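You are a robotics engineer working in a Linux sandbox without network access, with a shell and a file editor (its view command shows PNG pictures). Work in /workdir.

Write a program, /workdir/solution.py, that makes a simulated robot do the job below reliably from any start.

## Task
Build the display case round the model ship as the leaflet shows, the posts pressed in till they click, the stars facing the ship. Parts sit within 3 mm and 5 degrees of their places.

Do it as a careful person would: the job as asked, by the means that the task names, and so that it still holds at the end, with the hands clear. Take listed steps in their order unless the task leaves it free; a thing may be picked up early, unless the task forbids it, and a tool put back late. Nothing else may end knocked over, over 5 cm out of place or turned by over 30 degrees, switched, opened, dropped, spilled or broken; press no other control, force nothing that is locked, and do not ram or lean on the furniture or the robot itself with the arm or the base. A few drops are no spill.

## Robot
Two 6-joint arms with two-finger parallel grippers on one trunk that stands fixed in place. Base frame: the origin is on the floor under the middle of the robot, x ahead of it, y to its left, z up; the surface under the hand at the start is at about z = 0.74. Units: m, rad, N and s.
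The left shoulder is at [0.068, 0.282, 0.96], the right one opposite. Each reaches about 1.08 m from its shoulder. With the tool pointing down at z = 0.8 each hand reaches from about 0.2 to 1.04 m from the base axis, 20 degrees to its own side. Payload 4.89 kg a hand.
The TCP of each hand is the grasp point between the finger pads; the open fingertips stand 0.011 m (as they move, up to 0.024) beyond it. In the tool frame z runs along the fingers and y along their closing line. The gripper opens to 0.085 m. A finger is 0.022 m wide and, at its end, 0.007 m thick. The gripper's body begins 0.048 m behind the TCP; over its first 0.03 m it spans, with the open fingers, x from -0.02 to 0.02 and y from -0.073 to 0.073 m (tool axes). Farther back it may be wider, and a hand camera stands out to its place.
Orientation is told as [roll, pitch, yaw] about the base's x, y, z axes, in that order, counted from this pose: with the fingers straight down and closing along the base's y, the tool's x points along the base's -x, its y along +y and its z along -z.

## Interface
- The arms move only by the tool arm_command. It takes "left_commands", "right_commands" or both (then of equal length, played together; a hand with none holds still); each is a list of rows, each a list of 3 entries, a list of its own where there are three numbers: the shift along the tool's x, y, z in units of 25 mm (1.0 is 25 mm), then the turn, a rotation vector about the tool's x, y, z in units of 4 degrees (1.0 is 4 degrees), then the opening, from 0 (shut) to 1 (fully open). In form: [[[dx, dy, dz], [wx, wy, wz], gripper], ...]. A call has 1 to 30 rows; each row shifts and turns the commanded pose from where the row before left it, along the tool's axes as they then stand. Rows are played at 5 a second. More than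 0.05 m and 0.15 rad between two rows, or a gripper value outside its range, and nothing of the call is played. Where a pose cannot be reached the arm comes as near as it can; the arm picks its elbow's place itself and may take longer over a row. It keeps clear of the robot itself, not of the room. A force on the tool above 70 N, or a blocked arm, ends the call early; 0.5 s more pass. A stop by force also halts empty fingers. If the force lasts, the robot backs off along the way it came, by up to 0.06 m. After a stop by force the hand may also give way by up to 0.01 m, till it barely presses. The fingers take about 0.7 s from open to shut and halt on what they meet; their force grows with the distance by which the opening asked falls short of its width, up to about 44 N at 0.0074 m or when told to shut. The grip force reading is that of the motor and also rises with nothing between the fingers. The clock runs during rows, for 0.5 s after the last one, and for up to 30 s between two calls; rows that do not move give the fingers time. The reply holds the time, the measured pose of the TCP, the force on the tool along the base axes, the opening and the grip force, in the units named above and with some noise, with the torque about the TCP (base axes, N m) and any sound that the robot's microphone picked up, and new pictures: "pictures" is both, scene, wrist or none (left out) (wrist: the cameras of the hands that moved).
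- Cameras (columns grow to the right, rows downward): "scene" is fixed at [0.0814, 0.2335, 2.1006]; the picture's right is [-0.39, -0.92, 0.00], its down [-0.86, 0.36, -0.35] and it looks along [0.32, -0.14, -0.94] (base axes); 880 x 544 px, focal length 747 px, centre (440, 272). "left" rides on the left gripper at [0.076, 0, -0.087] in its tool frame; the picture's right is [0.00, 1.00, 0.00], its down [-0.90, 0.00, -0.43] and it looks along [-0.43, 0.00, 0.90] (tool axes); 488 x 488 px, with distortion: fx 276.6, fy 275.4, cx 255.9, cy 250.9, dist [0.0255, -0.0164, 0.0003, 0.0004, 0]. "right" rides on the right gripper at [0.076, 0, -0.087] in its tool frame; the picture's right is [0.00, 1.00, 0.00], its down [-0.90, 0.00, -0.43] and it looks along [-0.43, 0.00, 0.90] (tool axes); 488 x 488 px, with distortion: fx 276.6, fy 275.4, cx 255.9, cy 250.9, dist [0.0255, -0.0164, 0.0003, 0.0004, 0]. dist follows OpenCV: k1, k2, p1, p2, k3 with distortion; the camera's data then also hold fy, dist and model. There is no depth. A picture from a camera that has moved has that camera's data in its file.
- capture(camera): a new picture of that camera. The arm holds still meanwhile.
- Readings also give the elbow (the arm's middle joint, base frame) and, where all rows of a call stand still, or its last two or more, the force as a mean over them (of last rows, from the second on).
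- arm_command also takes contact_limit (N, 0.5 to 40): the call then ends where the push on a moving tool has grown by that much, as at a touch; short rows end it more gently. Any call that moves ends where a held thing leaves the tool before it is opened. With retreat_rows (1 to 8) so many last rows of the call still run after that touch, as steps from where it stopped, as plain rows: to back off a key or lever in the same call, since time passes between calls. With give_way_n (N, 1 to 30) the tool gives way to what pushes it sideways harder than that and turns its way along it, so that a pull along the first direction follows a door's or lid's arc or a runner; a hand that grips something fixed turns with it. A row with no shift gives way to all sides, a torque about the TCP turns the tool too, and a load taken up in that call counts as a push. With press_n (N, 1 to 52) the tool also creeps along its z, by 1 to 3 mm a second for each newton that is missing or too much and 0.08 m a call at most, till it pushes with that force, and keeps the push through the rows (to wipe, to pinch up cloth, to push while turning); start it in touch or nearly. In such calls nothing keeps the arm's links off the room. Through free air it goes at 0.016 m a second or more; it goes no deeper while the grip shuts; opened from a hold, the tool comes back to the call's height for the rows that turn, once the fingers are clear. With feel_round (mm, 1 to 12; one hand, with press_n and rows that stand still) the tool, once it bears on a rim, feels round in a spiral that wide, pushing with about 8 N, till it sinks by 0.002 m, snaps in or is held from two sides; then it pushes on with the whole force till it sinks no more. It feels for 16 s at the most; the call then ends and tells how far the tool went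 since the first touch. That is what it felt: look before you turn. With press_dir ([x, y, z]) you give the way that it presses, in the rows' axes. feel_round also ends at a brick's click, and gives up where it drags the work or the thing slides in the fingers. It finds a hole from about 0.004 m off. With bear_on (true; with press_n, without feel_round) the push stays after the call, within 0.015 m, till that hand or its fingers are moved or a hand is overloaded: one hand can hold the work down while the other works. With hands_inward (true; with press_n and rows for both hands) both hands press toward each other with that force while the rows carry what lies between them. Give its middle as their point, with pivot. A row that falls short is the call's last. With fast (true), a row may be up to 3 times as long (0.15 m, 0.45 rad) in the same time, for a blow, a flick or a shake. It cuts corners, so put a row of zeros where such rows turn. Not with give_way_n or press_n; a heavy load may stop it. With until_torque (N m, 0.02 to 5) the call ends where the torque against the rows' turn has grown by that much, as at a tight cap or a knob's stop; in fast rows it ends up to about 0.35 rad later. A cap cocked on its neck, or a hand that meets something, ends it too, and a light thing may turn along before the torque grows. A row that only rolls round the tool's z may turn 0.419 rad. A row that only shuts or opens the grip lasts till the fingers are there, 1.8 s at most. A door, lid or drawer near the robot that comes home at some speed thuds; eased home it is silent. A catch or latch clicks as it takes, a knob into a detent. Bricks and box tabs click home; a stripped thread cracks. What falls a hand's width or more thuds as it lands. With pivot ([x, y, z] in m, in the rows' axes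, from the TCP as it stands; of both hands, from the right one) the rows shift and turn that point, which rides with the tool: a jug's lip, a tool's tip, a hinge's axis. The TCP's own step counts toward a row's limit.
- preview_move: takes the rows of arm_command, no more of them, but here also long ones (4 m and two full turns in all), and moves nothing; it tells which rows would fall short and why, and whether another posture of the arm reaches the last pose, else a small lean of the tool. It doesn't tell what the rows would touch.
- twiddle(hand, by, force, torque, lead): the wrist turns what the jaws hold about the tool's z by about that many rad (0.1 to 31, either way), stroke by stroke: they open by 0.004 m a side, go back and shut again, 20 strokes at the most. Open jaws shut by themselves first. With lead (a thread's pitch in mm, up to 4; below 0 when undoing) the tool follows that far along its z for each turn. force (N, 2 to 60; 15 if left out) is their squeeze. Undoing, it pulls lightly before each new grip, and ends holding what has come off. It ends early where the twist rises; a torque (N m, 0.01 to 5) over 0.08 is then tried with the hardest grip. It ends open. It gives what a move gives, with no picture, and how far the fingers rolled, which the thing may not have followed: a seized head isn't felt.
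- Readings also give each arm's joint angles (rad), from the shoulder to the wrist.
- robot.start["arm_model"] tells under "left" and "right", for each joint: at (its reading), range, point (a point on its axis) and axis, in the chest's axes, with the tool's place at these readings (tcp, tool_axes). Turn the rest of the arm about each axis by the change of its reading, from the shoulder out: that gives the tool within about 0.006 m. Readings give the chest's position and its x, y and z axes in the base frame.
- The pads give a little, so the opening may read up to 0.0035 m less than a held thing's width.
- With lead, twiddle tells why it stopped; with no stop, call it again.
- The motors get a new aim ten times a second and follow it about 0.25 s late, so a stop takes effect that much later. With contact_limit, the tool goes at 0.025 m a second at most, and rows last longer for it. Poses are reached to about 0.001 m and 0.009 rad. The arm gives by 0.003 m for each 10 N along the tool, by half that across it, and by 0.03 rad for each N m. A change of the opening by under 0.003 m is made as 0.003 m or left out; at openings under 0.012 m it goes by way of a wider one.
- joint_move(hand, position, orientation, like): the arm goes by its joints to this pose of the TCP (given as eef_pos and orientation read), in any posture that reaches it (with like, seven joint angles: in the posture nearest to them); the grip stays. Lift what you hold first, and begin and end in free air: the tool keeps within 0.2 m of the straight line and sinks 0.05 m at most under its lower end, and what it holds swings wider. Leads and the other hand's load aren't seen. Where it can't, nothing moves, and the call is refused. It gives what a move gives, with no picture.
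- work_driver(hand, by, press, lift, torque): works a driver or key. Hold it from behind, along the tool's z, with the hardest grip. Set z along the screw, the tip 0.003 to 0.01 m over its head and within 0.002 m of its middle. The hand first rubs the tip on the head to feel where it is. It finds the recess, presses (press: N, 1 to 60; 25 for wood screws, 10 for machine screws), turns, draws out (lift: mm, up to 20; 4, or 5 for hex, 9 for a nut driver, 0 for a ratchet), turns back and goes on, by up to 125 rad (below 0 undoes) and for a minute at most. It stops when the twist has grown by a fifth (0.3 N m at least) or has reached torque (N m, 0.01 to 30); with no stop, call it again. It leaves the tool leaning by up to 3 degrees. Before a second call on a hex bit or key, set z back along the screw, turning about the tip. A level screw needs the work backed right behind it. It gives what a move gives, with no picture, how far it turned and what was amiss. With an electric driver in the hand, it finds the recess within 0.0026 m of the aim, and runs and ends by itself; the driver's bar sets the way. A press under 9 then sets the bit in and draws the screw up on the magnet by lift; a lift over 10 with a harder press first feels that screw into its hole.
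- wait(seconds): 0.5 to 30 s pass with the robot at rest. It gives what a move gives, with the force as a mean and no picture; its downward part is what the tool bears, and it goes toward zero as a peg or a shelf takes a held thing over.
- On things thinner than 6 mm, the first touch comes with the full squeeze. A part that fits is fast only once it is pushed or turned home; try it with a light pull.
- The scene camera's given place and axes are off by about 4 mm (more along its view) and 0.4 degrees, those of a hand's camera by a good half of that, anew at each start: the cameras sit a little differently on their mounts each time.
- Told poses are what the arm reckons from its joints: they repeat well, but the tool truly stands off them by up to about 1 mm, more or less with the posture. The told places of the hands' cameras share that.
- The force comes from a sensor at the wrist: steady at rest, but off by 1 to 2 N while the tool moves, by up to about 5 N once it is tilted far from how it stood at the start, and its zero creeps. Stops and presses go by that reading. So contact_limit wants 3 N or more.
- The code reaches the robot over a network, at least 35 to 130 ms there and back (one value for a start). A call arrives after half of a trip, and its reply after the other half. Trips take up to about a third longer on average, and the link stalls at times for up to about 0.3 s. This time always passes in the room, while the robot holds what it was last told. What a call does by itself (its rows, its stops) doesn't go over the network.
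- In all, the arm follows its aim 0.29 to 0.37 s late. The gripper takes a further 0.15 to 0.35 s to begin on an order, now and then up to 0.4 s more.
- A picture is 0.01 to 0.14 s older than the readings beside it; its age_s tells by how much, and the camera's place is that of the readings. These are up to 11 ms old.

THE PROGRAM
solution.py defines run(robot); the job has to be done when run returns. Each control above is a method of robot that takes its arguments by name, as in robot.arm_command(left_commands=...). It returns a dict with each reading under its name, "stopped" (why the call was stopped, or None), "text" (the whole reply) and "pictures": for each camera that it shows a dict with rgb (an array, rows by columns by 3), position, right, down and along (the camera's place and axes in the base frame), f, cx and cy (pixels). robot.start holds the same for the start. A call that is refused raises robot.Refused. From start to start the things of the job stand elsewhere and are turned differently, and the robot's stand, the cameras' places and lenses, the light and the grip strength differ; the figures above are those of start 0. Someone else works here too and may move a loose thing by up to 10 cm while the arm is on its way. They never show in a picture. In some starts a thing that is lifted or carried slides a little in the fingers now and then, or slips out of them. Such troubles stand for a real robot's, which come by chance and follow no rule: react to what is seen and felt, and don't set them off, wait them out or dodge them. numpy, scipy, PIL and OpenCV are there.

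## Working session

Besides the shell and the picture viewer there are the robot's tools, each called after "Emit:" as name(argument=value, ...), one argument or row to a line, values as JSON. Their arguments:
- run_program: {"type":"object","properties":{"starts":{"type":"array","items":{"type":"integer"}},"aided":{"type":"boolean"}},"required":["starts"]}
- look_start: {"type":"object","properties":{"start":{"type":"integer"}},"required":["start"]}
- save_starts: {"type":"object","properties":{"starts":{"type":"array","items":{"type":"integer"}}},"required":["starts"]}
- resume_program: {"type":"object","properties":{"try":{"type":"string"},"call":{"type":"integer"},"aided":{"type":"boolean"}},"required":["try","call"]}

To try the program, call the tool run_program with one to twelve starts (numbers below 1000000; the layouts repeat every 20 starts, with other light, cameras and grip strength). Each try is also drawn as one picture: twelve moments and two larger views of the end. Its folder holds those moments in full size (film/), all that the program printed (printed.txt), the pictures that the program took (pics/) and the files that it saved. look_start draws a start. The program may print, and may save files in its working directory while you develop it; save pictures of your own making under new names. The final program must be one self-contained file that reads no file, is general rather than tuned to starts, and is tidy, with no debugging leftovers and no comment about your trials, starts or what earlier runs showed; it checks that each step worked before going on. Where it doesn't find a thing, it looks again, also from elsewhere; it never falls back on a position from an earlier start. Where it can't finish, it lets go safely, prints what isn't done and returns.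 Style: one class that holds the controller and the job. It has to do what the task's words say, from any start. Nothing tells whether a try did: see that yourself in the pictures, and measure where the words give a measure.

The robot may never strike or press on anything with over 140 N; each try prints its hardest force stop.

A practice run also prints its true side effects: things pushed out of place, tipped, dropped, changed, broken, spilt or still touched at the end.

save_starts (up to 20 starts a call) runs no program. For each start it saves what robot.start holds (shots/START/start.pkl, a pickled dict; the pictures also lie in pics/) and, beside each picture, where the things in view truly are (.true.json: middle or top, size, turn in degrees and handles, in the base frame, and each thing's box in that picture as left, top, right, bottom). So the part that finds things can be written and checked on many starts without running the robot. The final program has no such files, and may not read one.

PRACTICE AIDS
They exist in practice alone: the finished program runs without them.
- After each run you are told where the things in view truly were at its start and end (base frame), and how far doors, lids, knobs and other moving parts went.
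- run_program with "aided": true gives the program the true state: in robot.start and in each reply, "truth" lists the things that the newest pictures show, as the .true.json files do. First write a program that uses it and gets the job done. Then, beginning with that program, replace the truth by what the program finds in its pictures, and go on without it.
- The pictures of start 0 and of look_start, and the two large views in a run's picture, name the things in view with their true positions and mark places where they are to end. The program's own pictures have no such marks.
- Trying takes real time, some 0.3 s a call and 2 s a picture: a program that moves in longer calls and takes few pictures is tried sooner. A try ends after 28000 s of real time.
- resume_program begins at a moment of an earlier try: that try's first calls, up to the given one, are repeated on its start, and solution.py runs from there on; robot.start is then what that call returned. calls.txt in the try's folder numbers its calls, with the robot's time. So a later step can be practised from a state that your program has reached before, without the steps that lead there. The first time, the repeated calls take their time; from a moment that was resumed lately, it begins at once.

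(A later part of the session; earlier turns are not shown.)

```bash
cd /workdir/dev; wc -l src/*.py; cat src/10_head.py src/30_move.py
```

```text
  347 src/10_head.py
  161 src/20_see.py
  156 src/30_move.py
  317 src/40_find.py
  233 src/50_job.py
 1214 total
"""Builds the display case round the model ship: ship, posts, starry panel, clear panels, cover.

Things are found by laying edge models of them over the pictures. Each hand first feels the plinth's height and
fits its camera to it. Every part is looked at before it is taken and again over its place, is lowered by touch,
and is checked once it is let go. A part that has been moved or has slipped out is searched for and taken again.
Poses are 4 x 4 matrices in m; the models are drawn in mm.
"""
import functools
import itertools

import cv2
import numpy as np
from numpy.linalg import inv, norm
from scipy.optimize import linear_sum_assignment
from scipy.spatial import ConvexHull
from scipy.spatial.transform import Rotation

MM, DEG = 0.001, np.pi / 180
MM_DEG = np.repeat([MM, DEG], 3)
HANDS = ('left', 'right')
DOWN = np.diag([-1.0, 1.0, -1.0, 1.0])  # the tool with its fingers down and its camera toward the robot
HERE = np.eye(4)
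STILL = [0.0, 0.0, 0.0]
CORNERS = ((1, 1), (-1, 1), (1, -1), (-1, -1))
TABLE = 0.74  # rough height; the hands measure it
HALF_WIDTH = 0.6  # the table stands in a corner: the arms stay within its width
LINK_RADIUS = 0.065
FULL_OPENING = 0.085
GIVE = 0.53 * MM  # how far the arm's aim sinks under the tool for each newton of push
CELL = 0.003
GRID = np.mgrid[0.26:1.14:CELL, -HALF_WIDTH:HALF_WIDTH:CELL, 0:1].transpose(1, 2, 3, 0)[:, :, 0]


# ----- Poses -----

def pose(x=0.0, y=0.0, z=0.0, yaw=0.0, pitch=0.0, roll=0.0):
    T = np.eye(4)
    T[:3, :3], T[:3, 3] = Rotation.from_euler('xyz', [roll, pitch, yaw]).as_matrix(), (x, y, z)
    return T


def step(twist):
    """The pose that a shift and a rotation vector make; also for an array of them."""
    twist = np.array(twist, float)
    T = np.tile(HERE, (*twist.shape[:-1], 1, 1))
    T[..., :3, :3], T[..., :3, 3] = Rotation.from_rotvec(twist[..., 3:]).as_matrix(), twist[..., :3]
    return T


def twist_of(T):
    return np.r_[T[:3, 3], Rotation.from_matrix(T[:3, :3]).as_rotvec()]


def apply(T, points):
    return np.asarray(points) @ T[:3, :3].T + T[:3, 3]


def shifted(T, x=0.0, y=0.0, z=0.0):
    """The pose moved along the base's axes."""
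    T = T.copy()
    T[:3, 3] += x, y, z
    return T


def at_height(T, z):
    return shifted(T, z=z - T[2, 3])


def heading(tool):
    """A tool's turn about the vertical; also for an array of tool poses."""
    T = tool @ DOWN
    return np.arctan2(T[..., 1, 0] - T[..., 0, 1], T[..., 0, 0] + T[..., 1, 1])


def lean(tool):
    """The level rotation vector by which a tool leans after its turn about the vertical."""
    return twist_of(tool @ DOWN @ pose(yaw=-heading(tool)))[3:]


def effort(tools):
    """How awkward tool poses are: it grows with their lean and their turn, to the left a little more."""
    return (np.arccos(np.clip(-tools[..., 2, 2], -1, 1)) / DEG) ** 2 / 60 + 3 * np.abs(heading(tools) + 0.1)


def blend(a, b, shares):
    """Tool poses between two others; they never turn through the back, where the wrist ends."""
    start, end = (np.r_[T[:3, 3], lean(T), STILL, 0, 0, heading(T)] for T in (a, b))
    between = start + np.multiply.outer(shares, end - start)
    return step(between[..., :6]) @ step(between[..., 6:]) @ DOWN


def line(corners, stride, turn):
    """Tool poses along straight legs, at most stride (m) and turn (rad) apart; the first corner is left out."""
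    poses = []
    for a, b in zip(corners, corners[1:]):
        angle = abs(heading(b) - heading(a)) + norm(lean(b) - lean(a))
        count = np.ceil(max(norm((b - a)[:3, 3]) / stride, angle / turn, 1e-6))
        poses += list(blend(a, b, np.arange(1, count + 1) / count))
    return poses


def distinct(features, radius, count):
    """The indices of the first so many rows that are more than a radius apart."""
    free, chosen = np.ones(len(features), bool), []
    while free.any() and len(chosen) < count:
        chosen.append(free.argmax())
        free &= norm(features - features[chosen[-1]], axis=1) > radius
    return chosen


# ----- Models -----

def box(x0, x1, y0, y1, z0, z1):
    return [(x, y, z) for x in (x0, x1) for y in (y0, y1) for z in (z0, z1)]


def prism(outline, y0, y1):
    return [(x, y, z) for x, z in outline for y in (y0, y1)]


def slope(x0, x1, y0, y1, z0):
    return prism([(x0, z0), (x0, z0 + 1.7), (x1, z0 + 9.6), (x1, z0)], y0, y1)


def ring(x, y, z, radius, count):
    return [(x + radius * np.cos(a), y + radius * np.sin(a), z) for a in np.arange(count) * 2 * np.pi / count]


def oblong(half_x, half_y, z):
    return [(half_x * a, half_y * b, z) for a, b in ((1, 1), (-1, 1), (-1, -1), (1, -1))]


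def model(solids=(), clear=(), marks=(), piece=10, faint=12.0, channels=np.eye(3)):
    """Face planes, edges and short edge pieces of convex solids, each given by its corners in mm.

    Clear solids hide nothing and show all their edges; marks are mere outlines. An edge counts as seen
    where the picture, mixed by channels, changes across it by about faint or more.
    """
    hulls, edges = [], []
    for corners, opaque in [(c, True) for c in solids] + [(c, False) for c in clear]:
        corners = np.unique(np.array(corners, float), axis=0)
        planes = np.unique(ConvexHull(corners).equations.round(5) + 0.0, axis=0)
        hulls.append(planes * [1, 1, 1, MM])
        on = np.abs(corners @ planes[:, :3].T + planes[:, 3]) < 0.02
        for i, j in itertools.combinations(range(len(planes)), 2):
            ends = corners[on[:, i] & on[:, j]]
            if len(ends) == 2:
                edges.append((*ends, planes[i, :3] * opaque, planes[j, :3] * opaque))
    for outline in marks:
        edges += [(a, b, STILL, STILL) for a, b in zip(np.array(outline), np.roll(outline, 1, 0))]
    pieces = []
    for a, b, n1, n2 in edges:
        count = int(np.ceil(norm(b - a) / piece))
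        pieces += [((a + (b - a) * (k + 0.5) / count) * MM, (b - a) / count / 2 * MM, n1, n2) for k in range(count)]
    faces = max(map(len, hulls), default=1)
    hulls = np.reshape([np.resize(planes, (faces, 4)) for planes in hulls], (-1, faces, 4))
    wires = np.array(edges)[:, :2] * MM
    return dict(zip(('mid', 'half', 'n1', 'n2'), np.transpose(pieces, (1, 0, 2))), solids=solids, wires=wires,
                hulls=hulls, opaque=hulls[:len(solids)], low=wires.min((0, 1)), high=wires.max((0, 1)),
                channels=channels / faint)


def pierced(hulls, starts, ends, margin=0.0):
    """Which straight lines run through any of some convex hulls, these grown by a margin."""
    near, far = (hulls[..., :3] @ points.T + hulls[..., 3:] - margin for points in (starts, ends))
    cross = near / np.where(near == far, 1e-9, near - far)
    enter = np.where(near > 0, np.where(far < 0, cross, 2), 0).max(1)
    leave = np.where((far > 0) & (near <= 0), cross, 1).min(1)
    return (enter < leave).any(0)


def crosses(wires, thing, margin):
    """Whether any of some straight lines comes within a margin of a thing (model, pose)."""
    shape, wires = thing[0], apply(inv(thing[1]), wires)
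    wires = wires[np.all((wires.max(1) > shape['low'] - margin) & (wires.min(1) < shape['high'] + margin), axis=1)]
    return len(wires) > 0 and pierced(shape['hulls'], wires[:, 0], wires[:, 1], margin).any()


def collide(first, second, margin):
    return any(crosses(apply(T, shape['wires']), other, margin) for (shape, T), other in ((first, second), (second, first)))


def fingertips(width):
    """How far the fingertips stand beyond the TCP at an opening, in m."""
    return (23.5 - 12.5 * min(max(width, 0) / FULL_OPENING, 1) ** 2.5) * MM


@functools.lru_cache(None)
def gripper_model(width_mm, whole):
    """Fingers, links and palm in the tool frame; whole adds the camera and the wrist."""
    half, tip = width_mm / 2, fingertips(width_mm * MM) / MM
    solids = [box(-22, 22, -45, 45, -100, -46)]
    for s in (1, -1):
        solids.append(box(-11, 11, s * half, s * (half + 7), tip - 38, tip))
        solids.append(box(-8, 8, s * half, s * (half + 11), tip - 8, tip - 8)
                      + box(-12, 12, s * half, s * (half + 14), tip - 32, tip - 32))
        solids.append(box(-20, 20, s * half, s * (half + 24), tip - 33, tip - 33)
                      + box(-20, 20, s * min(half, 20), s * (50 + 0.6 * half), -75, -75))
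    if whole:
        solids += [box(-60, 102, -38, 38, -125, -70), box(-50, 50, -50, 50, -300, -100)]
    return model(solids)


# ----- The things of the job; x points to the back of the table, y to the left -----

RACK_HEIGHT = 23.5
RACKS = [pose(x * MM, 225 * MM) for x in (-75, -25, 25, 75)]
HOLDERS = [pose(-100 * MM, y * MM, 16 * MM) for y in (-165, -225, -285, -345)]
RAILS = pose(50 * MM, -250 * MM, 10 * MM)
FORECOURT = pose(-0.21, 0.02, -0.009, 90 * DEG)  # the table in front of the board
ROUND_THE_RACKS = [[], [(-0.2, 0.39, 0)], [(0, 0.45, 0), (-0.2, 0.39, 0)]]  # low ways to the forecourt

BOARD = model([box(x + s * 2.1, x + s * 10, 185, 265, 0, RACK_HEIGHT) for x in (-75, -25, 25, 75) for s in (1, -1)]
              + [box(-115, -85, y - 15, y + 15, 0, 16) for y in (-165, -225, -285, -345)]
              + [box(-20, 120, y - 5, y + 5, 0, 9.6) for y in (-205, -295)], marks=[oblong(144, 414, 0)], piece=15)
TABLE_TOP = model([box(-500, 500, -700, 700, -60, -9), box(-150, 150, -420, 420, -9, 0)], piece=20)
LEAFLET = model([prism([(157, -9), (298, 256), (352, -9)], -212, 212)], piece=20)
PLINTH = model([box(-72, 72, -102, 102, -24, 0), box(-6, 6, -9, 9, 0, 18), box(-2.5, 2.5, -6, 6, 18, 27)])
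PLINTH_RIM = model(marks=[oblong(72, 102, -1.5)], faint=6, channels=np.array([[-1.0], [2.0], [-1.0]]))
SHIP = model([slope(-56.3, -32.3, -8, 8, 0), box(-32.3, 39.7, -8, 8, 0, 9.6), slope(-32.3, -16.3, -8, 8, 9.6),
              box(-16.3, 23.7, -8, 8, 9.6, 19.2), box(23.7, 39.7, -8, 8, 9.6, 19.2),
              slope(-16.3, -0.3, -8, 8, 19.2), box(-0.3, 23.7, -8, 8, 19.2, 28.8)]
             + [slope(-24.3, -8.3, s * 24, s * 40, 0) for s in (1, -1)]
             + [box(-8.3, 39.7, s * 24, s * 40, 0, 9.6) for s in (1, -1)]
             + [box(-0.3, 23.7, s * 8, s * 32, 9.6, 12.8) for s in (1, -1)], piece=8)
POST = model([box(a * 1.6, a * 8, b * 1.6, b * 8, 0, 87.7) + box(a * 3.3, a * 8, b * 3.3, b * 8, 91, 91)
              for a, b in CORNERS] + [box(-3, 3, -3, 3, 0, 88), box(-5, 5, -5, 5, -12, 0),
                                      box(-1.8, 1.8, -1.8, 1.8, 88, 95) + [(0, 0, 100)]])
COVER = model([ring(0, 0, 4, 11.1, 16) + ring(0, 0, 25.3, 11.1, 16)], [box(-68, 68, -98, 98, 0, 3)],
              [ring(56 * a, 86 * b, 3, 2.9, 8) for a, b in CORNERS], piece=15, faint=4)

# Coloured spots (colour, weight, place in mm) that a thing is first searched by; the best score is 1.
SHIP_SPOTS = [('red', 0.25, (12, 0, 29)), ('red', 0.25, (-16, 32, 6)), ('red', 0.25, (-16, -32, 6)),
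              ('blue', 0.25, (-8, 0, 25))]
PLINTH_SPOTS = [('green', weight / 16, (a * u * (72 + margin), b * v * (102 + margin), 0))
                for weight, margin in ((1, 10), (-1, -10))
                for a, b in CORNERS for u, v in ((1, 0.25), (1, 0.75), (0.25, 1), (0.75, 1))]
PLANET = np.array([[-1.5, -45, 60]]) * MM  # on the starry side of the starry panel

HALF_TURN = pose(yaw=np.pi)
PANEL_TURNS = [HERE, HALF_TURN, pose(z=0.09, roll=np.pi), pose(z=0.09, pitch=np.pi)]


def holds(width, spots, yaws, pitches, rolls=(0,), depths=(0,)):
    """Tool poses on a part, and their costs: the fingertips lie some depth beyond a spot and the tool leans
    about that (mm and degrees). The first spot, yaw and depth are the best."""
    costs, tools = [], []
    for (i, spot), (j, yaw), (k, depth), pitch, roll in itertools.product(
            enumerate(spots), enumerate(yaws), enumerate(depths), pitches, rolls):
        costs.append(4 * i + j + 4 * k + 3 * abs(roll))
        tools.append(pose(*np.multiply(spot, MM), yaw * DEG) @ DOWN @ pose(pitch=pitch * DEG, roll=roll * DEG)
                     @ pose(z=depth * MM - fingertips(width)))
    return np.array(costs), np.array(tools)


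# What is known of each kind of part:
#   body: half the size of the box that it is searched by when it has fallen, in mm
#   turns: the turns that leave it the same
#   rests: poses in which it can lie on the table and be taken up again
#   holds, width, opening: the ways to grip it, its width there, the opening to come with
#   looks: where it is looked at from, as shifts of the grip along the tool's axes
#   loose, slide: how far it may be off where it waits, and in the fingers (mm and degrees, as for fit)
#   play: how far it can slide down before it leaves the fingers
#   depth, slack: how deep it goes into its place, and how far over that it may stop and still have gone in
#   top, gap: a point on its top for the fingertips to push on, and their opening for that
#   forces: the pushes, in N, that are tried in turn to get it home
SHIP_KIND = dict(
    shape=SHIP, turns=[HERE], width=0.016, opening=0.034, looks=[(0, 0, -0.11), (0, 0, -0.04)],
    holds=holds(0.016, [(0, 0, 15.2), (-13, 0, 15.2), (-13, 0, 18.2), (-28, 0, 9.2)], (0, 180), range(-40, 41, 8),
                range(-24, 25, 6)),
    loose=(4, 4, 3, 4, 4, 4), slide=(2, 0.5, 3, 3, 3, 0.5), play=0.015, depth=0.009, slack=0.005,
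    top=(0.006, 0, 0.0305), gap=0.0, forces=(8,))
POST_KIND = dict(
    shape=POST, body=(8, 8, 45.5), turns=[pose(yaw=k * np.pi / 2) for k in range(4)],
    width=0.016, opening=0.026, looks=[(0, 0, -0.055)],
    holds=holds(0.016, [(0, 0, z) for z in (62, 74, 45, 84, 28, 10)], (0,), range(-180, 180, 15), depths=(4.3, 0, -2)),
    rests=[pose(z=0.008, yaw=yaw * DEG, pitch=np.pi / 2) @ pose(z=-0.045) for yaw in range(0, 360, 45)],
    loose=(1.5, 1.5, 0.5, 0.3, 0.3, 1), slide=(0.3, 0.2, 5, 0.1, 0.5, 0.2), play=0.033, depth=0.012, slack=0.005,
    top=(0, 0, 0.091), gap=0.007, forces=(8, 14, 20, 26, 33, 41, 50))
COVER_KIND = dict(
    shape=COVER, body=(68, 98, 1.5), turns=[HERE, HALF_TURN], width=0.022, opening=0.047, looks=[(0, 0, -0.05)],
    holds=holds(0.022, [(0, 0, 7), (0, 0, 12)], (0, 45, -45, 90, -90), range(-45, 46, 15)),
    loose=(3, 3, 0.5, 0.2, 0.2, 2), slide=(0.7, 0.2, 1.5, 0.2, 1, 1), play=0.02, depth=0.01, slack=0.004,
    top=(0, 0, 0.0253), gap=0.0, forces=(5,))


def panel_kind(half, clear=True):
    plate = [box(-1.5, 1.5, -half, half, 0, 90)]
    spots = [(0, 0, 52.5), (0, 0, 68)] + [(0, s * (half - inset), z)
                                          for inset, z in ((28, 62), (24, 45), (15, 75)) for s in (1, -1)]
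    return dict(
        shape=model(clear=plate, piece=15, faint=4) if clear else model(plate, piece=15, faint=6),
        body=(1.5, half, 45), turns=PANEL_TURNS if clear else [HERE], width=0.003, opening=0.016,
        looks=[(0, 0.045, -0.06)], holds=holds(0.003, spots, (-90, 90), range(-90, 91, 15)),
        loose=(0.7, 2, 0.3, 0.1, 0.5, 0.3), slide=None, play=0.032, depth=0.093, slack=0.04,
        top=(0, 0, 0.09), gap=0.0, forces=(5,))


# The parts in the leaflet's order, with the hand that takes each and its place on the plinth.
PARTS = {
    'ship': dict(SHIP_KIND, hand='left', place=pose(0, 0, 0.018, 90 * DEG)),
    'back left post': dict(POST_KIND, hand='left', place=pose(0.056, 0.086)),
    'front left post': dict(POST_KIND, hand='right', place=pose(-0.056, 0.086)),
    'back right post': dict(POST_KIND, hand='right', place=pose(0.056, -0.086)),
    'front right post': dict(POST_KIND, hand='right', place=pose(-0.056, -0.086)),
    'starry panel': dict(panel_kind(82, clear=False), hand='left', place=pose(0.056, 0)),
    'right panel': dict(panel_kind(52), hand='left', place=pose(0, -0.086, yaw=90 * DEG)),
    'left panel': dict(panel_kind(52), hand='left', place=pose(0, 0.086, yaw=90 * DEG)),
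    'front panel': dict(panel_kind(82), hand='left', place=pose(-0.056, 0)),
    'cover': dict(COVER_KIND, hand='right', place=pose(0, 0, 0.091)),
}
POSTS = [name for name in PARTS if name.endswith('post')]
PANELS = [name for name in PARTS if name.endswith('panel')]
SHAPES = dict({name: part['shape'] for name, part in PARTS.items()}, board=BOARD, plinth=PLINTH)

PARKED = {'left': pose(0.42, 0.33, 1.03) @ DOWN, 'right': pose(0.42, -0.36, 1.03) @ DOWN}
OVERHEAD = TABLE + 0.21  # a height of the tool that clears all things on the board
LOOKOUTS = [(0.62, 0), (0.62, 0.3), (0.62, -0.3), (0.42, 0.15), (0.42, -0.15), (0.8, 0.35), (0.8, -0.35)]
STATIONS = [(-0.02, 0, 0), (-0.05, 0.1, 0), (-0.12, 0, 0), (-0.05, -0.1, 0), (-0.03, 0, 70), (-0.03, 0, -70)]
CLOSE_STATIONS = [(0, 0, -100), (0, 0, -35), (0, 0, 35), (0, 0, 100)]  # x, y and yaw of the tool about a place
ATTEMPTS = 14


class CaseBuilder:
    """Drives the two arms and does the job. A step that fails raises RuntimeError and is tried again."""

    def __init__(self, robot):
        self.robot = robot
        self.reading = robot.start
        self.level = dict.fromkeys(HANDS, 0.0)  # added to each arm's told height, so that both agree at the plinth
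        self.aim = {hand: self.tool(hand) for hand in HANDS}
        self.opening = dict.fromkeys(HANDS, FULL_OPENING)
        self.mount = {name: inv(self.carrier(name)) @ self.told_camera(picture)
                      for name, picture in robot.start['pictures'].items()}
        self.hand = 'left'  # the hand at work; the other one is parked
        self.held = None  # name of the part in that hand
        self.grasp = None  # that part's pose in the tool frame
        self.at = {}  # poses of the things found, but for the held one
        self.lost = {}  # last poses of the things that have to be searched for
        self.sightings = {}  # close views of the parts that were found again
        self.stand = {}  # where each part can be set down, in the board's frame
        self.home = set()  # the parts that were heard or felt to go home
        self.done = set()  # those that were also seen in their places
        self.fumbles = 0  # how often in a row a part could not be taken
        self.tries = 0  # how often the held part has been brought to its place
        self.clicked = False
        self.random = np.random.default_rng(0)
    # ----- Arms -----

    def tool(self, hand=None):
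        hand = hand or self.hand
        roll, pitch, yaw = self.reading[hand + '_orientation']
        return shifted(pose(*self.reading[hand + '_eef_pos'], yaw, pitch, roll) @ DOWN, z=self.level[hand])

    def width(self, hand=None):
        return self.reading[(hand or self.hand) + '_grip_width']

    def held_pose(self):
        return self.tool() @ self.grasp

    def rest(self, count):
        return [[STILL, STILL, self.opening[self.hand] / FULL_OPENING]] * count

    def lose(self, name, trouble):
        """Notes that a part has to be searched for, and ends the step."""
        self.lost[name] = self.at.pop(name)
        self.home.discard(name)
        self.done.discard(name)
        raise RuntimeError(f'the {name} {trouble}')

    def command(self, rows, **options):
        """Plays rows on the working hand; tells whether a touch ended them. Notes clicks and slips."""
        self.reading = self.robot.arm_command(**{self.hand + '_commands': rows}, **options)
        stopped = self.reading['stopped']
        self.clicked |= any(sound in str(self.reading.get('heard')) for sound in ('snap', 'click'))
        if stopped:
            self.aim[self.hand] = self.tool()
        if self.held and self.width() < PARTS[self.held]['width'] / 2:
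            name, self.at[self.held], self.held = self.held, self.held_pose(), None
            self.lose(name, 'slipped out of the fingers')
        if stopped and not options.keys() & {'contact_limit', 'press_n'}:
            raise RuntimeError(stopped)
        return bool(stopped)

    def move(self, *corners, stride=0.035, touch=None):
        """Goes through tool poses in straight legs; with touch (N) it stops at a contact and tells so."""
        poses = [self.aim[self.hand]] + line([self.aim[self.hand], *corners], stride, 0.12)
        steps = [twist_of(inv(a) @ b) for a, b in zip(poses, poses[1:])]
        rows = [[(s[:3] / 0.025).tolist(), (s[3:] / (4 * DEG)).tolist(), self.rest(1)[0][2]] for s in steps]
        rows += self.rest(0 if touch else 1)
        for k in range(0, len(rows), 30):
            if self.command(rows[k:k + 30], **({'contact_limit': touch} if touch else {})):
                return True
            self.aim[self.hand] = poses[:k + 31][-1]
        if norm((self.tool() - corners[-1])[:3, 3]) > 0.008:
            self.aim[self.hand] = self.tool()
            raise RuntimeError('the arm fell short')
        return False

    def settle_on(self, goal, point):
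        """Feels its way to a tool pose and trims it till a point of the tool frame stands where it should;
        tells whether a touch stopped it."""
        if self.move(goal, stride=0.005, touch=6):
            return True
        for _ in range(3):
            miss = apply(goal, point) - apply(self.tool(), point)
            if norm(miss * [1, 1, 0.5]) > 0.5 * MM:
                self.move(shifted(self.aim[self.hand], *0.7 * miss))
        return False

    def rise(self, height, **options):
        return self.move(shifted(self.aim[self.hand], z=height), **options)

    def draw_back(self, length):
        self.move(self.aim[self.hand] @ pose(z=-length), stride=0.015)

    def set_opening(self, width):
        if width != self.opening[self.hand]:
            self.opening[self.hand] = width
            self.command(self.rest(1))

    def press(self, force, rows=4, **options):
        """Pushes down with a force and keeps the push."""
        aim = self.aim[self.hand]
        self.command(self.rest(rows), press_n=force, press_dir=(-self.tool()[2, :3]).tolist(), **options)
        push = max(self.reading[self.hand + '_wrist_force'][2], 0)
        self.aim[self.hand] = at_height(self.tool() if options else aim, self.tool()[2, 3] - GIVE * push)

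    def chain(self, hand, angles):
        """The joints' points and axes and the tool's pose at some joint angles."""
        arm, T, home = self.robot.start['arm_model'][hand], np.eye(4), np.eye(4)
        T[:3] = np.c_[np.transpose(self.robot.start['chest axes']), self.robot.start['chest position']]
        T[2, 3] += self.level[hand]
        home[:3] = np.c_[np.transpose(arm['tool_axes']), arm['tcp']]
        points, axes = np.array(arm['point']), np.array(arm['axis'])
        for k, turn in enumerate(step(np.c_[0 * axes, axes * (angles - arm['at'])[:, None]])):
            turn = shifted(turn, *points[k] - apply(turn, points[k]))
            points[k], axes[k], T = apply(T, points[k]), T[:3, :3] @ axes[k], T @ turn
        return points, axes, T @ home

    def obstacles(self):
        return self.things() + [(shape, self.at['board']) for shape in (TABLE_TOP, LEAFLET) if 'board' in self.at]

    def in_reach(self, hand, corners, check_way=False):
        """Whether the arm can take up tool poses in turn: well within its joints' ranges, with its wrist bent,
        within the table's width and with its links off all things."""
        angles = np.array(self.reading[hand + '_joint angles'], float)
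        low, high = np.array(self.robot.start['arm_model'][hand]['range']).T
        for corner, start in zip(corners, [self.aim[hand], *corners]):
            way = line([start, corner], 0.08, 0.4)
            for T in way:
                for _ in range(8):
                    points, axes, tool = self.chain(hand, angles)
                    miss = np.r_[(T - tool)[:3, 3], twist_of(T @ inv(tool))[3:]]
                    if norm(miss) < 1e-3:
                        break
                    J = np.r_[np.cross(axes, tool[:3, 3] - points).T, axes.T]
                    change = J.T @ np.linalg.solve(J @ J.T + 1e-4 * np.eye(6), miss)
                    angles = np.clip(angles + change / max(1, np.abs(change).max() / 0.4), low, high)
                if check_way or T is way[-1]:
                    spare = np.minimum(angles - low, high - angles)[high > low].min()
                    side = max(points[3:, 1].max() + LINK_RADIUS, apply(T, gripper_model(50, True)['wires'])[..., 1].max())
                    links = np.stack([points[3:5], points[4:6]], 1)
                    if (norm(miss) > 1e-3 or spare < 0.1 or abs(axes[4] @ axes[6]) > 0.94 or side > HALF_WIDTH
                            or any(crosses(links, thing, LINK_RADIUS) for thing in self.obstacles())):
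                        return False
        return True

    def is_clear(self, tools, width, margin, load=()):
        """Whether the hand at this opening, with a load [(model, pose in the tool)], keeps off all things."""
        moving = [(gripper_model(round(width / MM), True), HERE), *load]
        return not any(collide((shape, tool @ within), thing, margin)
                       for tool in tools for shape, within in moving for thing in self.obstacles())

    def travel(self, goal, detours=((),)):
        """Goes to a height that is clear of all things (with a load, the lowest), across, and on to the goal.

        A load is given room to slide down. detours are lists of places on the board that the way may lead through.
        """
        start = self.aim[self.hand] = blend(self.aim[self.hand], self.tool(), 0.5)  # keeps the aim from drifting
        width, load = self.opening[self.hand], []
        if self.held:
            part = PARTS[self.held]
            width = part['width']
            load = [(part['shape'], inv(T) @ shifted(T, z=0.005 - part['play']) @ self.grasp) for T in (start, goal)]
            load.append((part['shape'], self.grasp))
        low, high = sorted((start[2, 3], goal[2, 3]))
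        under, over = list(np.arange(low, high, 0.02)), list(np.arange(high, high + 0.25, 0.01))
        for z, via in itertools.product(under + over if self.held else over + under[::-1], detours):
            places = np.array([start[:3, 3], *(apply(self.at['board'], place) for place in via), goal[:3, 3]])
            covered = np.cumsum(np.r_[0, norm(np.diff(places[:, :2], axis=0), axis=1) + 1e-9])
            across = blend(start, goal, covered / covered[-1])
            across[:, :2, 3], across[:, 2, 3] = places[:, :2], z
            if (self.is_clear(line(across, 0.016, 0.1), width, 0.01, load)
                    and self.in_reach(self.hand, [*across, goal], check_way=True)):
                self.move(*across, goal)
                return
        raise RuntimeError('no clear way')

    def use(self, hand):
        if hand != self.hand:
            self.travel(PARKED[self.hand])
            self.hand = hand
```

```bash
cd /workdir/dev; cat src/50_job.py
```

```text
    # ----- The job -----

    def place_of(self, name):
        return self.at['plinth'] @ PARTS[name]['place']

    def stand_of(self, name):
        return self.at['board'] @ self.stand[name]

    def targets(self, name):
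        """The poses in which a part is in its place, those in which it is on its stand, and any on the table."""
        turns, rests = PARTS[name]['turns'], PARTS[name].get('rests', ())
        targets = [self.place_of(name) @ turns, self.stand_of(name) @ [*turns, HALF_TURN]]
        return targets + [self.at['board'] @ FORECOURT @ rest @ turns for rest in rests]

    @staticmethod
    def hover(name):
        """How far over its place a part hangs free, even if it has slid down in the fingers."""
        return PARTS[name]['depth'] + PARTS[name]['play'] + 0.006

    def serves(self, hand, name, tool, backs, spare):
        """Whether a hand can take up a pose on a part, and the poses over it and back from it, with height to spare."""
        tools = [tool, *(tool @ pose(*back) for back in [(0, 0, -0.02), (0, 0, -0.05), *backs])]
        return (self.is_clear(tools, PARTS[name]['opening'], 0.5 * MM)
                and self.in_reach(hand, [tool, *(shifted(T, z=spare) for T in [shifted(tool, z=self.hover(name)), *tools[2:]])]))

    def plan_placing(self, hand, name, targets, hold, spare=0.0):
        """The easiest of the targets that a hand with this hold on a part can bring it to, if any."""
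        for target in targets[np.argsort(effort(targets @ hold))]:
            if effort(target @ hold) < 150 and self.serves(hand, name, target @ hold, (), spare):
                return target
        return None

    def plan_grasp(self, name):
        """The easiest hand and tool pose to take a part with, so that it can go to its place or else be set down
        for a better grip. After repeated fumbles other grips get their chance."""
        part, ways = PARTS[name], self.targets(name)
        costs, holds = part['holds']
        tools = (self.at[name] @ part['turns'])[:, None] @ holds
        onward = [effort(targets[:, None] @ holds).min(0) + (0, 40, 150)[min(k, 2)] for k, targets in enumerate(ways)]
        costs = np.add.outer([30.0 * (hand != part['hand']) for hand in HANDS], costs + effort(tools) + np.array(onward)[:, None])
        costs += np.random.default_rng(self.fumbles).uniform(0, 10 * max(self.fumbles - 2, 0), costs.shape)
        spare = 0.03 / self.fumbles
        can_take = functools.cache(lambda side, k: self.serves(HANDS[side], name, tools[k], part['looks'], spare))
        for side, way, turn, hold in np.argwhere(costs < 300)[np.argsort(costs[costs < 300])]:
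            if (can_take(side, (turn, hold))
                    and self.plan_placing(HANDS[side], name, ways[way], holds[hold], 0.004) is not None):
                self.at[name] = self.at[name] @ part['turns'][turn]
                return HANDS[side], tools[turn, hold]
        self.lose(name, 'lies where no hand can take it')

    def fetch(self, name):
        part, views = PARTS[name], self.sightings.pop(name, [])
        self.fumbles += 1
        for look in part['looks']:
            hand, tool = self.plan_grasp(name)
            self.use(hand)
            self.set_opening(part['opening'])
            self.travel(tool @ pose(*look))
            views.append(self.look())
            self.locate(name, views, part['loose'])
        hand, tool = self.plan_grasp(name)
        self.use(hand)
        self.set_opening(part['opening'])
        self.travel(tool @ pose(z=-0.05))
        if self.settle_on(tool @ pose(z=-0.045), STILL) or self.move(self.aim[hand] @ pose(z=0.045), stride=0.005, touch=5):
            self.draw_back(0.04)
            self.lose(name, 'could not be reached for something in the way')
        self.set_opening(0.0)
        if not 0.6 < self.width() / part['width'] < 1.6:
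            self.set_opening(part['opening'])
            self.draw_back(0.05)
            self.lose(name, 'was not between the fingers')
        grasp = inv(tool) @ self.at.pop(name)
        if name == 'ship':  # the pads turn it square to them
            grasp = step(np.r_[STILL, np.cross(grasp[:3, 1], [0, np.sign(grasp[1, 1]), 0])]) @ grasp
            grasp[1, 3] = 0
        self.grasp = step(twist_of(inv(self.tool()) @ tool) * [1, 0, 1, 0, 1, 0]) @ grasp
        self.held, self.fumbles, self.tries = name, 0, 0
        self.home.discard(name)
        self.rise(0.02, stride=0.008)

    def holding_at(self, T, height):
        """The tool's pose with the held part at a height over a pose."""
        return shifted(T, z=height) @ inv(self.grasp)

    def hover_over(self, T):
        """Carries the held part over a pose, looks, and fits the part anew: it may have slid in the fingers."""
        name, part = self.held, PARTS[self.held]
        if name == 'ship' and norm((self.held_pose() - self.at['plinth'])[:2, 3]) > 0.25:
            self.travel(self.holding_at(shifted(T, *(self.stand_of(name) - T)[:3, 3]), 0.035), ROUND_THE_RACKS)
        self.travel(self.holding_at(T, self.hover(name)))
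        view = self.look()
        if part['slide']:
            pads = shifted(self.held_pose(), *(self.tool() @ pose(z=0.018) - self.held_pose())[:3, 3])
            fits = [self.fit_thing(name, shifted(self.held_pose(), z=-drop), [view], part['slide'], pads)
                    for drop in np.arange(-0.006, part['play'], 0.003)]
            found, support = max(fits, key=lambda fit: fit[1])
            if support > 0.5:
                self.grasp = inv(self.tool()) @ found
        return view

    def lower_into(self, T, feel):
        """Lowers the held part into a pose by touch; with feel it searches round where it is stopped.
        Returns how far over the pose it has ended."""
        part = PARTS[self.held]
        foot = apply(self.grasp, [0, 0, part['shape']['low'][2]])
        if not self.settle_on(self.holding_at(T, part['depth'] + 0.005), foot):
            self.rise(-part['depth'] - 0.01, stride=0.003, touch=5)
        if feel and self.held not in PANELS and (self.held_pose() - T)[2, 3] > part['slack']:
            self.press(8, rows=2, feel_round=3)
        return (self.held_pose() - T)[2, 3]

    def let_go(self, T):
        """Takes the push off without lifting, opens the fingers and draws them back."""
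        name = self.held
        self.move(at_height(self.aim[self.hand], self.tool()[2, 3] - 0.7 * MM))
        self.held, self.at[name] = None, T
        self.set_opening(PARTS[name]['opening'])
        self.draw_back(0.05)

    def set_down(self):
        """Puts the held part on its stand or else on the table in front of the board, if need be just as it is held."""
        name = self.held
        stands = (self.plan_placing(self.hand, name, targets, inv(self.grasp)) for targets in self.targets(name)[1:])
        stand = next((T for T in stands if T is not None), None)
        if stand is None:
            corners = apply(self.held_pose(), SHAPES[name]['wires']).reshape(-1, 3)
            base = np.r_[corners[:, :2].mean(0), corners[:, 2].min()]
            stand = shifted(self.held_pose(), *(self.at['board'] @ FORECOURT)[:3, 3] - base)
        self.hover_over(stand)
        for aside in (0, 1, -1, 2, -2, 0):
            if self.lower_into(stand @ pose(aside * MM), feel=True) < min(PARTS[name]['slack'], 0.8 * RACK_HEIGHT * MM):
                break
        self.let_go(stand)

    def seat(self, name):
        """Puts the held part in its place; if its grip does not serve, it is set down to be taken afresh."""
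        part = PARTS[name]
        place = self.plan_placing(self.hand, name, self.targets(name)[0], inv(self.grasp))
        self.tries += 1
        if place is None or self.tries > 3:
            self.set_down()
            self.lose(name, 'was set down for a new grip')
        within = inv(self.at['plinth']) @ place
        self.follow_plinth(self.hover_over(place), place)
        place, self.clicked = self.at['plinth'] @ within, False
        if self.lower_into(place, feel=self.tries > 1) > part['slack']:
            self.rise(0.015, stride=0.005)
            raise RuntimeError(f'the {name} did not go in')
        for force in part['forces'][:4 if norm(lean(self.tool())) < 10 * DEG else 1]:
            if not self.clicked and (self.held_pose() - place)[2, 3] > -0.003:
                self.press(force)
        down = self.clicked if name in POSTS else abs((self.held_pose() - place)[2, 3]) < 1.5 * MM
        self.let_go(place)
        if down:
            self.home.add(name)

    def push_home(self, name):
        """Pushes on the top of a part with the fingertips, and so feels whether it is down."""
        part = PARTS[name]
        top = self.place_of(name) @ pose(*part['top']) @ pose(z=fingertips(part['gap']))
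        tool = min((top @ pose(yaw=k * np.pi / 2) @ DOWN for k in range(4)), key=lambda T: abs(heading(T) - heading(self.tool())))
        self.travel(shifted(tool, z=0.02))
        self.set_opening(part['gap'])
        self.clicked = False
        touched = self.settle_on(shifted(tool, z=0.014), [0, 0, 0.02]) or self.rise(-0.02, stride=0.003, touch=4)
        for force in part['forces']:
            if touched and not self.clicked and (self.tool() - tool)[2, 3] < 0.008:
                self.press(force)
        height = (self.tool() - tool)[2, 3]
        self.rise(0.03, stride=0.01)
        if not self.clicked and abs(height) > 1.5 * MM:
            self.lose(name, f'was felt {height / MM:.0f} mm off its height')
        self.home.add(name)

    def is_in(self, name):
        """Whether a part has gone into its place, though maybe not yet all the way down."""
        errors = [twist_of(inv(place) @ self.at[name]) for place in self.targets(name)[0]]
        return any(norm(e[:2]) < 0.003 and abs(e[2]) < PARTS[name]['slack'] and norm(e[3:]) < 5 * DEG for e in errors)

    def inspect(self, name):
        """Looks from above whether a part is in its place, and whether the ship is still in its own."""
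        self.travel(self.at['plinth'] @ pose(z=0.16) @ DOWN)
        self.set_opening(FULL_OPENING)
        view = self.look()
        self.follow_plinth(view, self.at['plinth'])
        for checked in [name] + ['ship'] * (name not in ('ship', 'cover')):
            spread = (0.7, 0.4, 1, 0.1, 0.5, 0.3) if checked in PANELS else np.multiply(PARTS[checked]['loose'], 0.5)
            self.locate(checked, [view], spread)
            if checked == 'starry panel':
                self.at[checked] = self.orient_stars(self.at[checked], [view])
            if not self.is_in(checked):
                self.lose(checked, 'is not in its place')
            self.at[checked] = self.place_of(checked)
            self.done.add(checked)

    def undone(self):
        return [name for name in PARTS if name not in self.done]

    def install_next(self):
        """Gets the first part that is not yet in its place there, from whatever state it is in."""
        for name in list(self.lost):
            self.find_again(name)
        name = self.held or self.undone()[0]
        if not self.held and not self.is_in(name):
            self.fetch(name)
        if self.held:
            self.seat(name)
        if name not in self.home:
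            self.push_home(name)
        self.inspect(name)

    def persist(self, action):
        """Tries a step till it works; tells whether it did."""
        for _ in range(ATTEMPTS):
            try:
                action()
                return True
            except (RuntimeError, ValueError, self.robot.Refused) as trouble:
                print(f"{self.reading['t']:.0f} s: {trouble}")
        return False

    def build(self):
        going = self.persist(self.survey)
        while going and self.undone():
            going = self.persist(self.install_next)
        self.persist(lambda: self.held and self.set_down())
        self.persist(lambda: self.travel(PARKED[self.hand]))
        print('Not done: ' + ', '.join(self.undone()) if self.undone() else 'The display case is built.')


def run(robot):
    CaseBuilder(robot).build()
```

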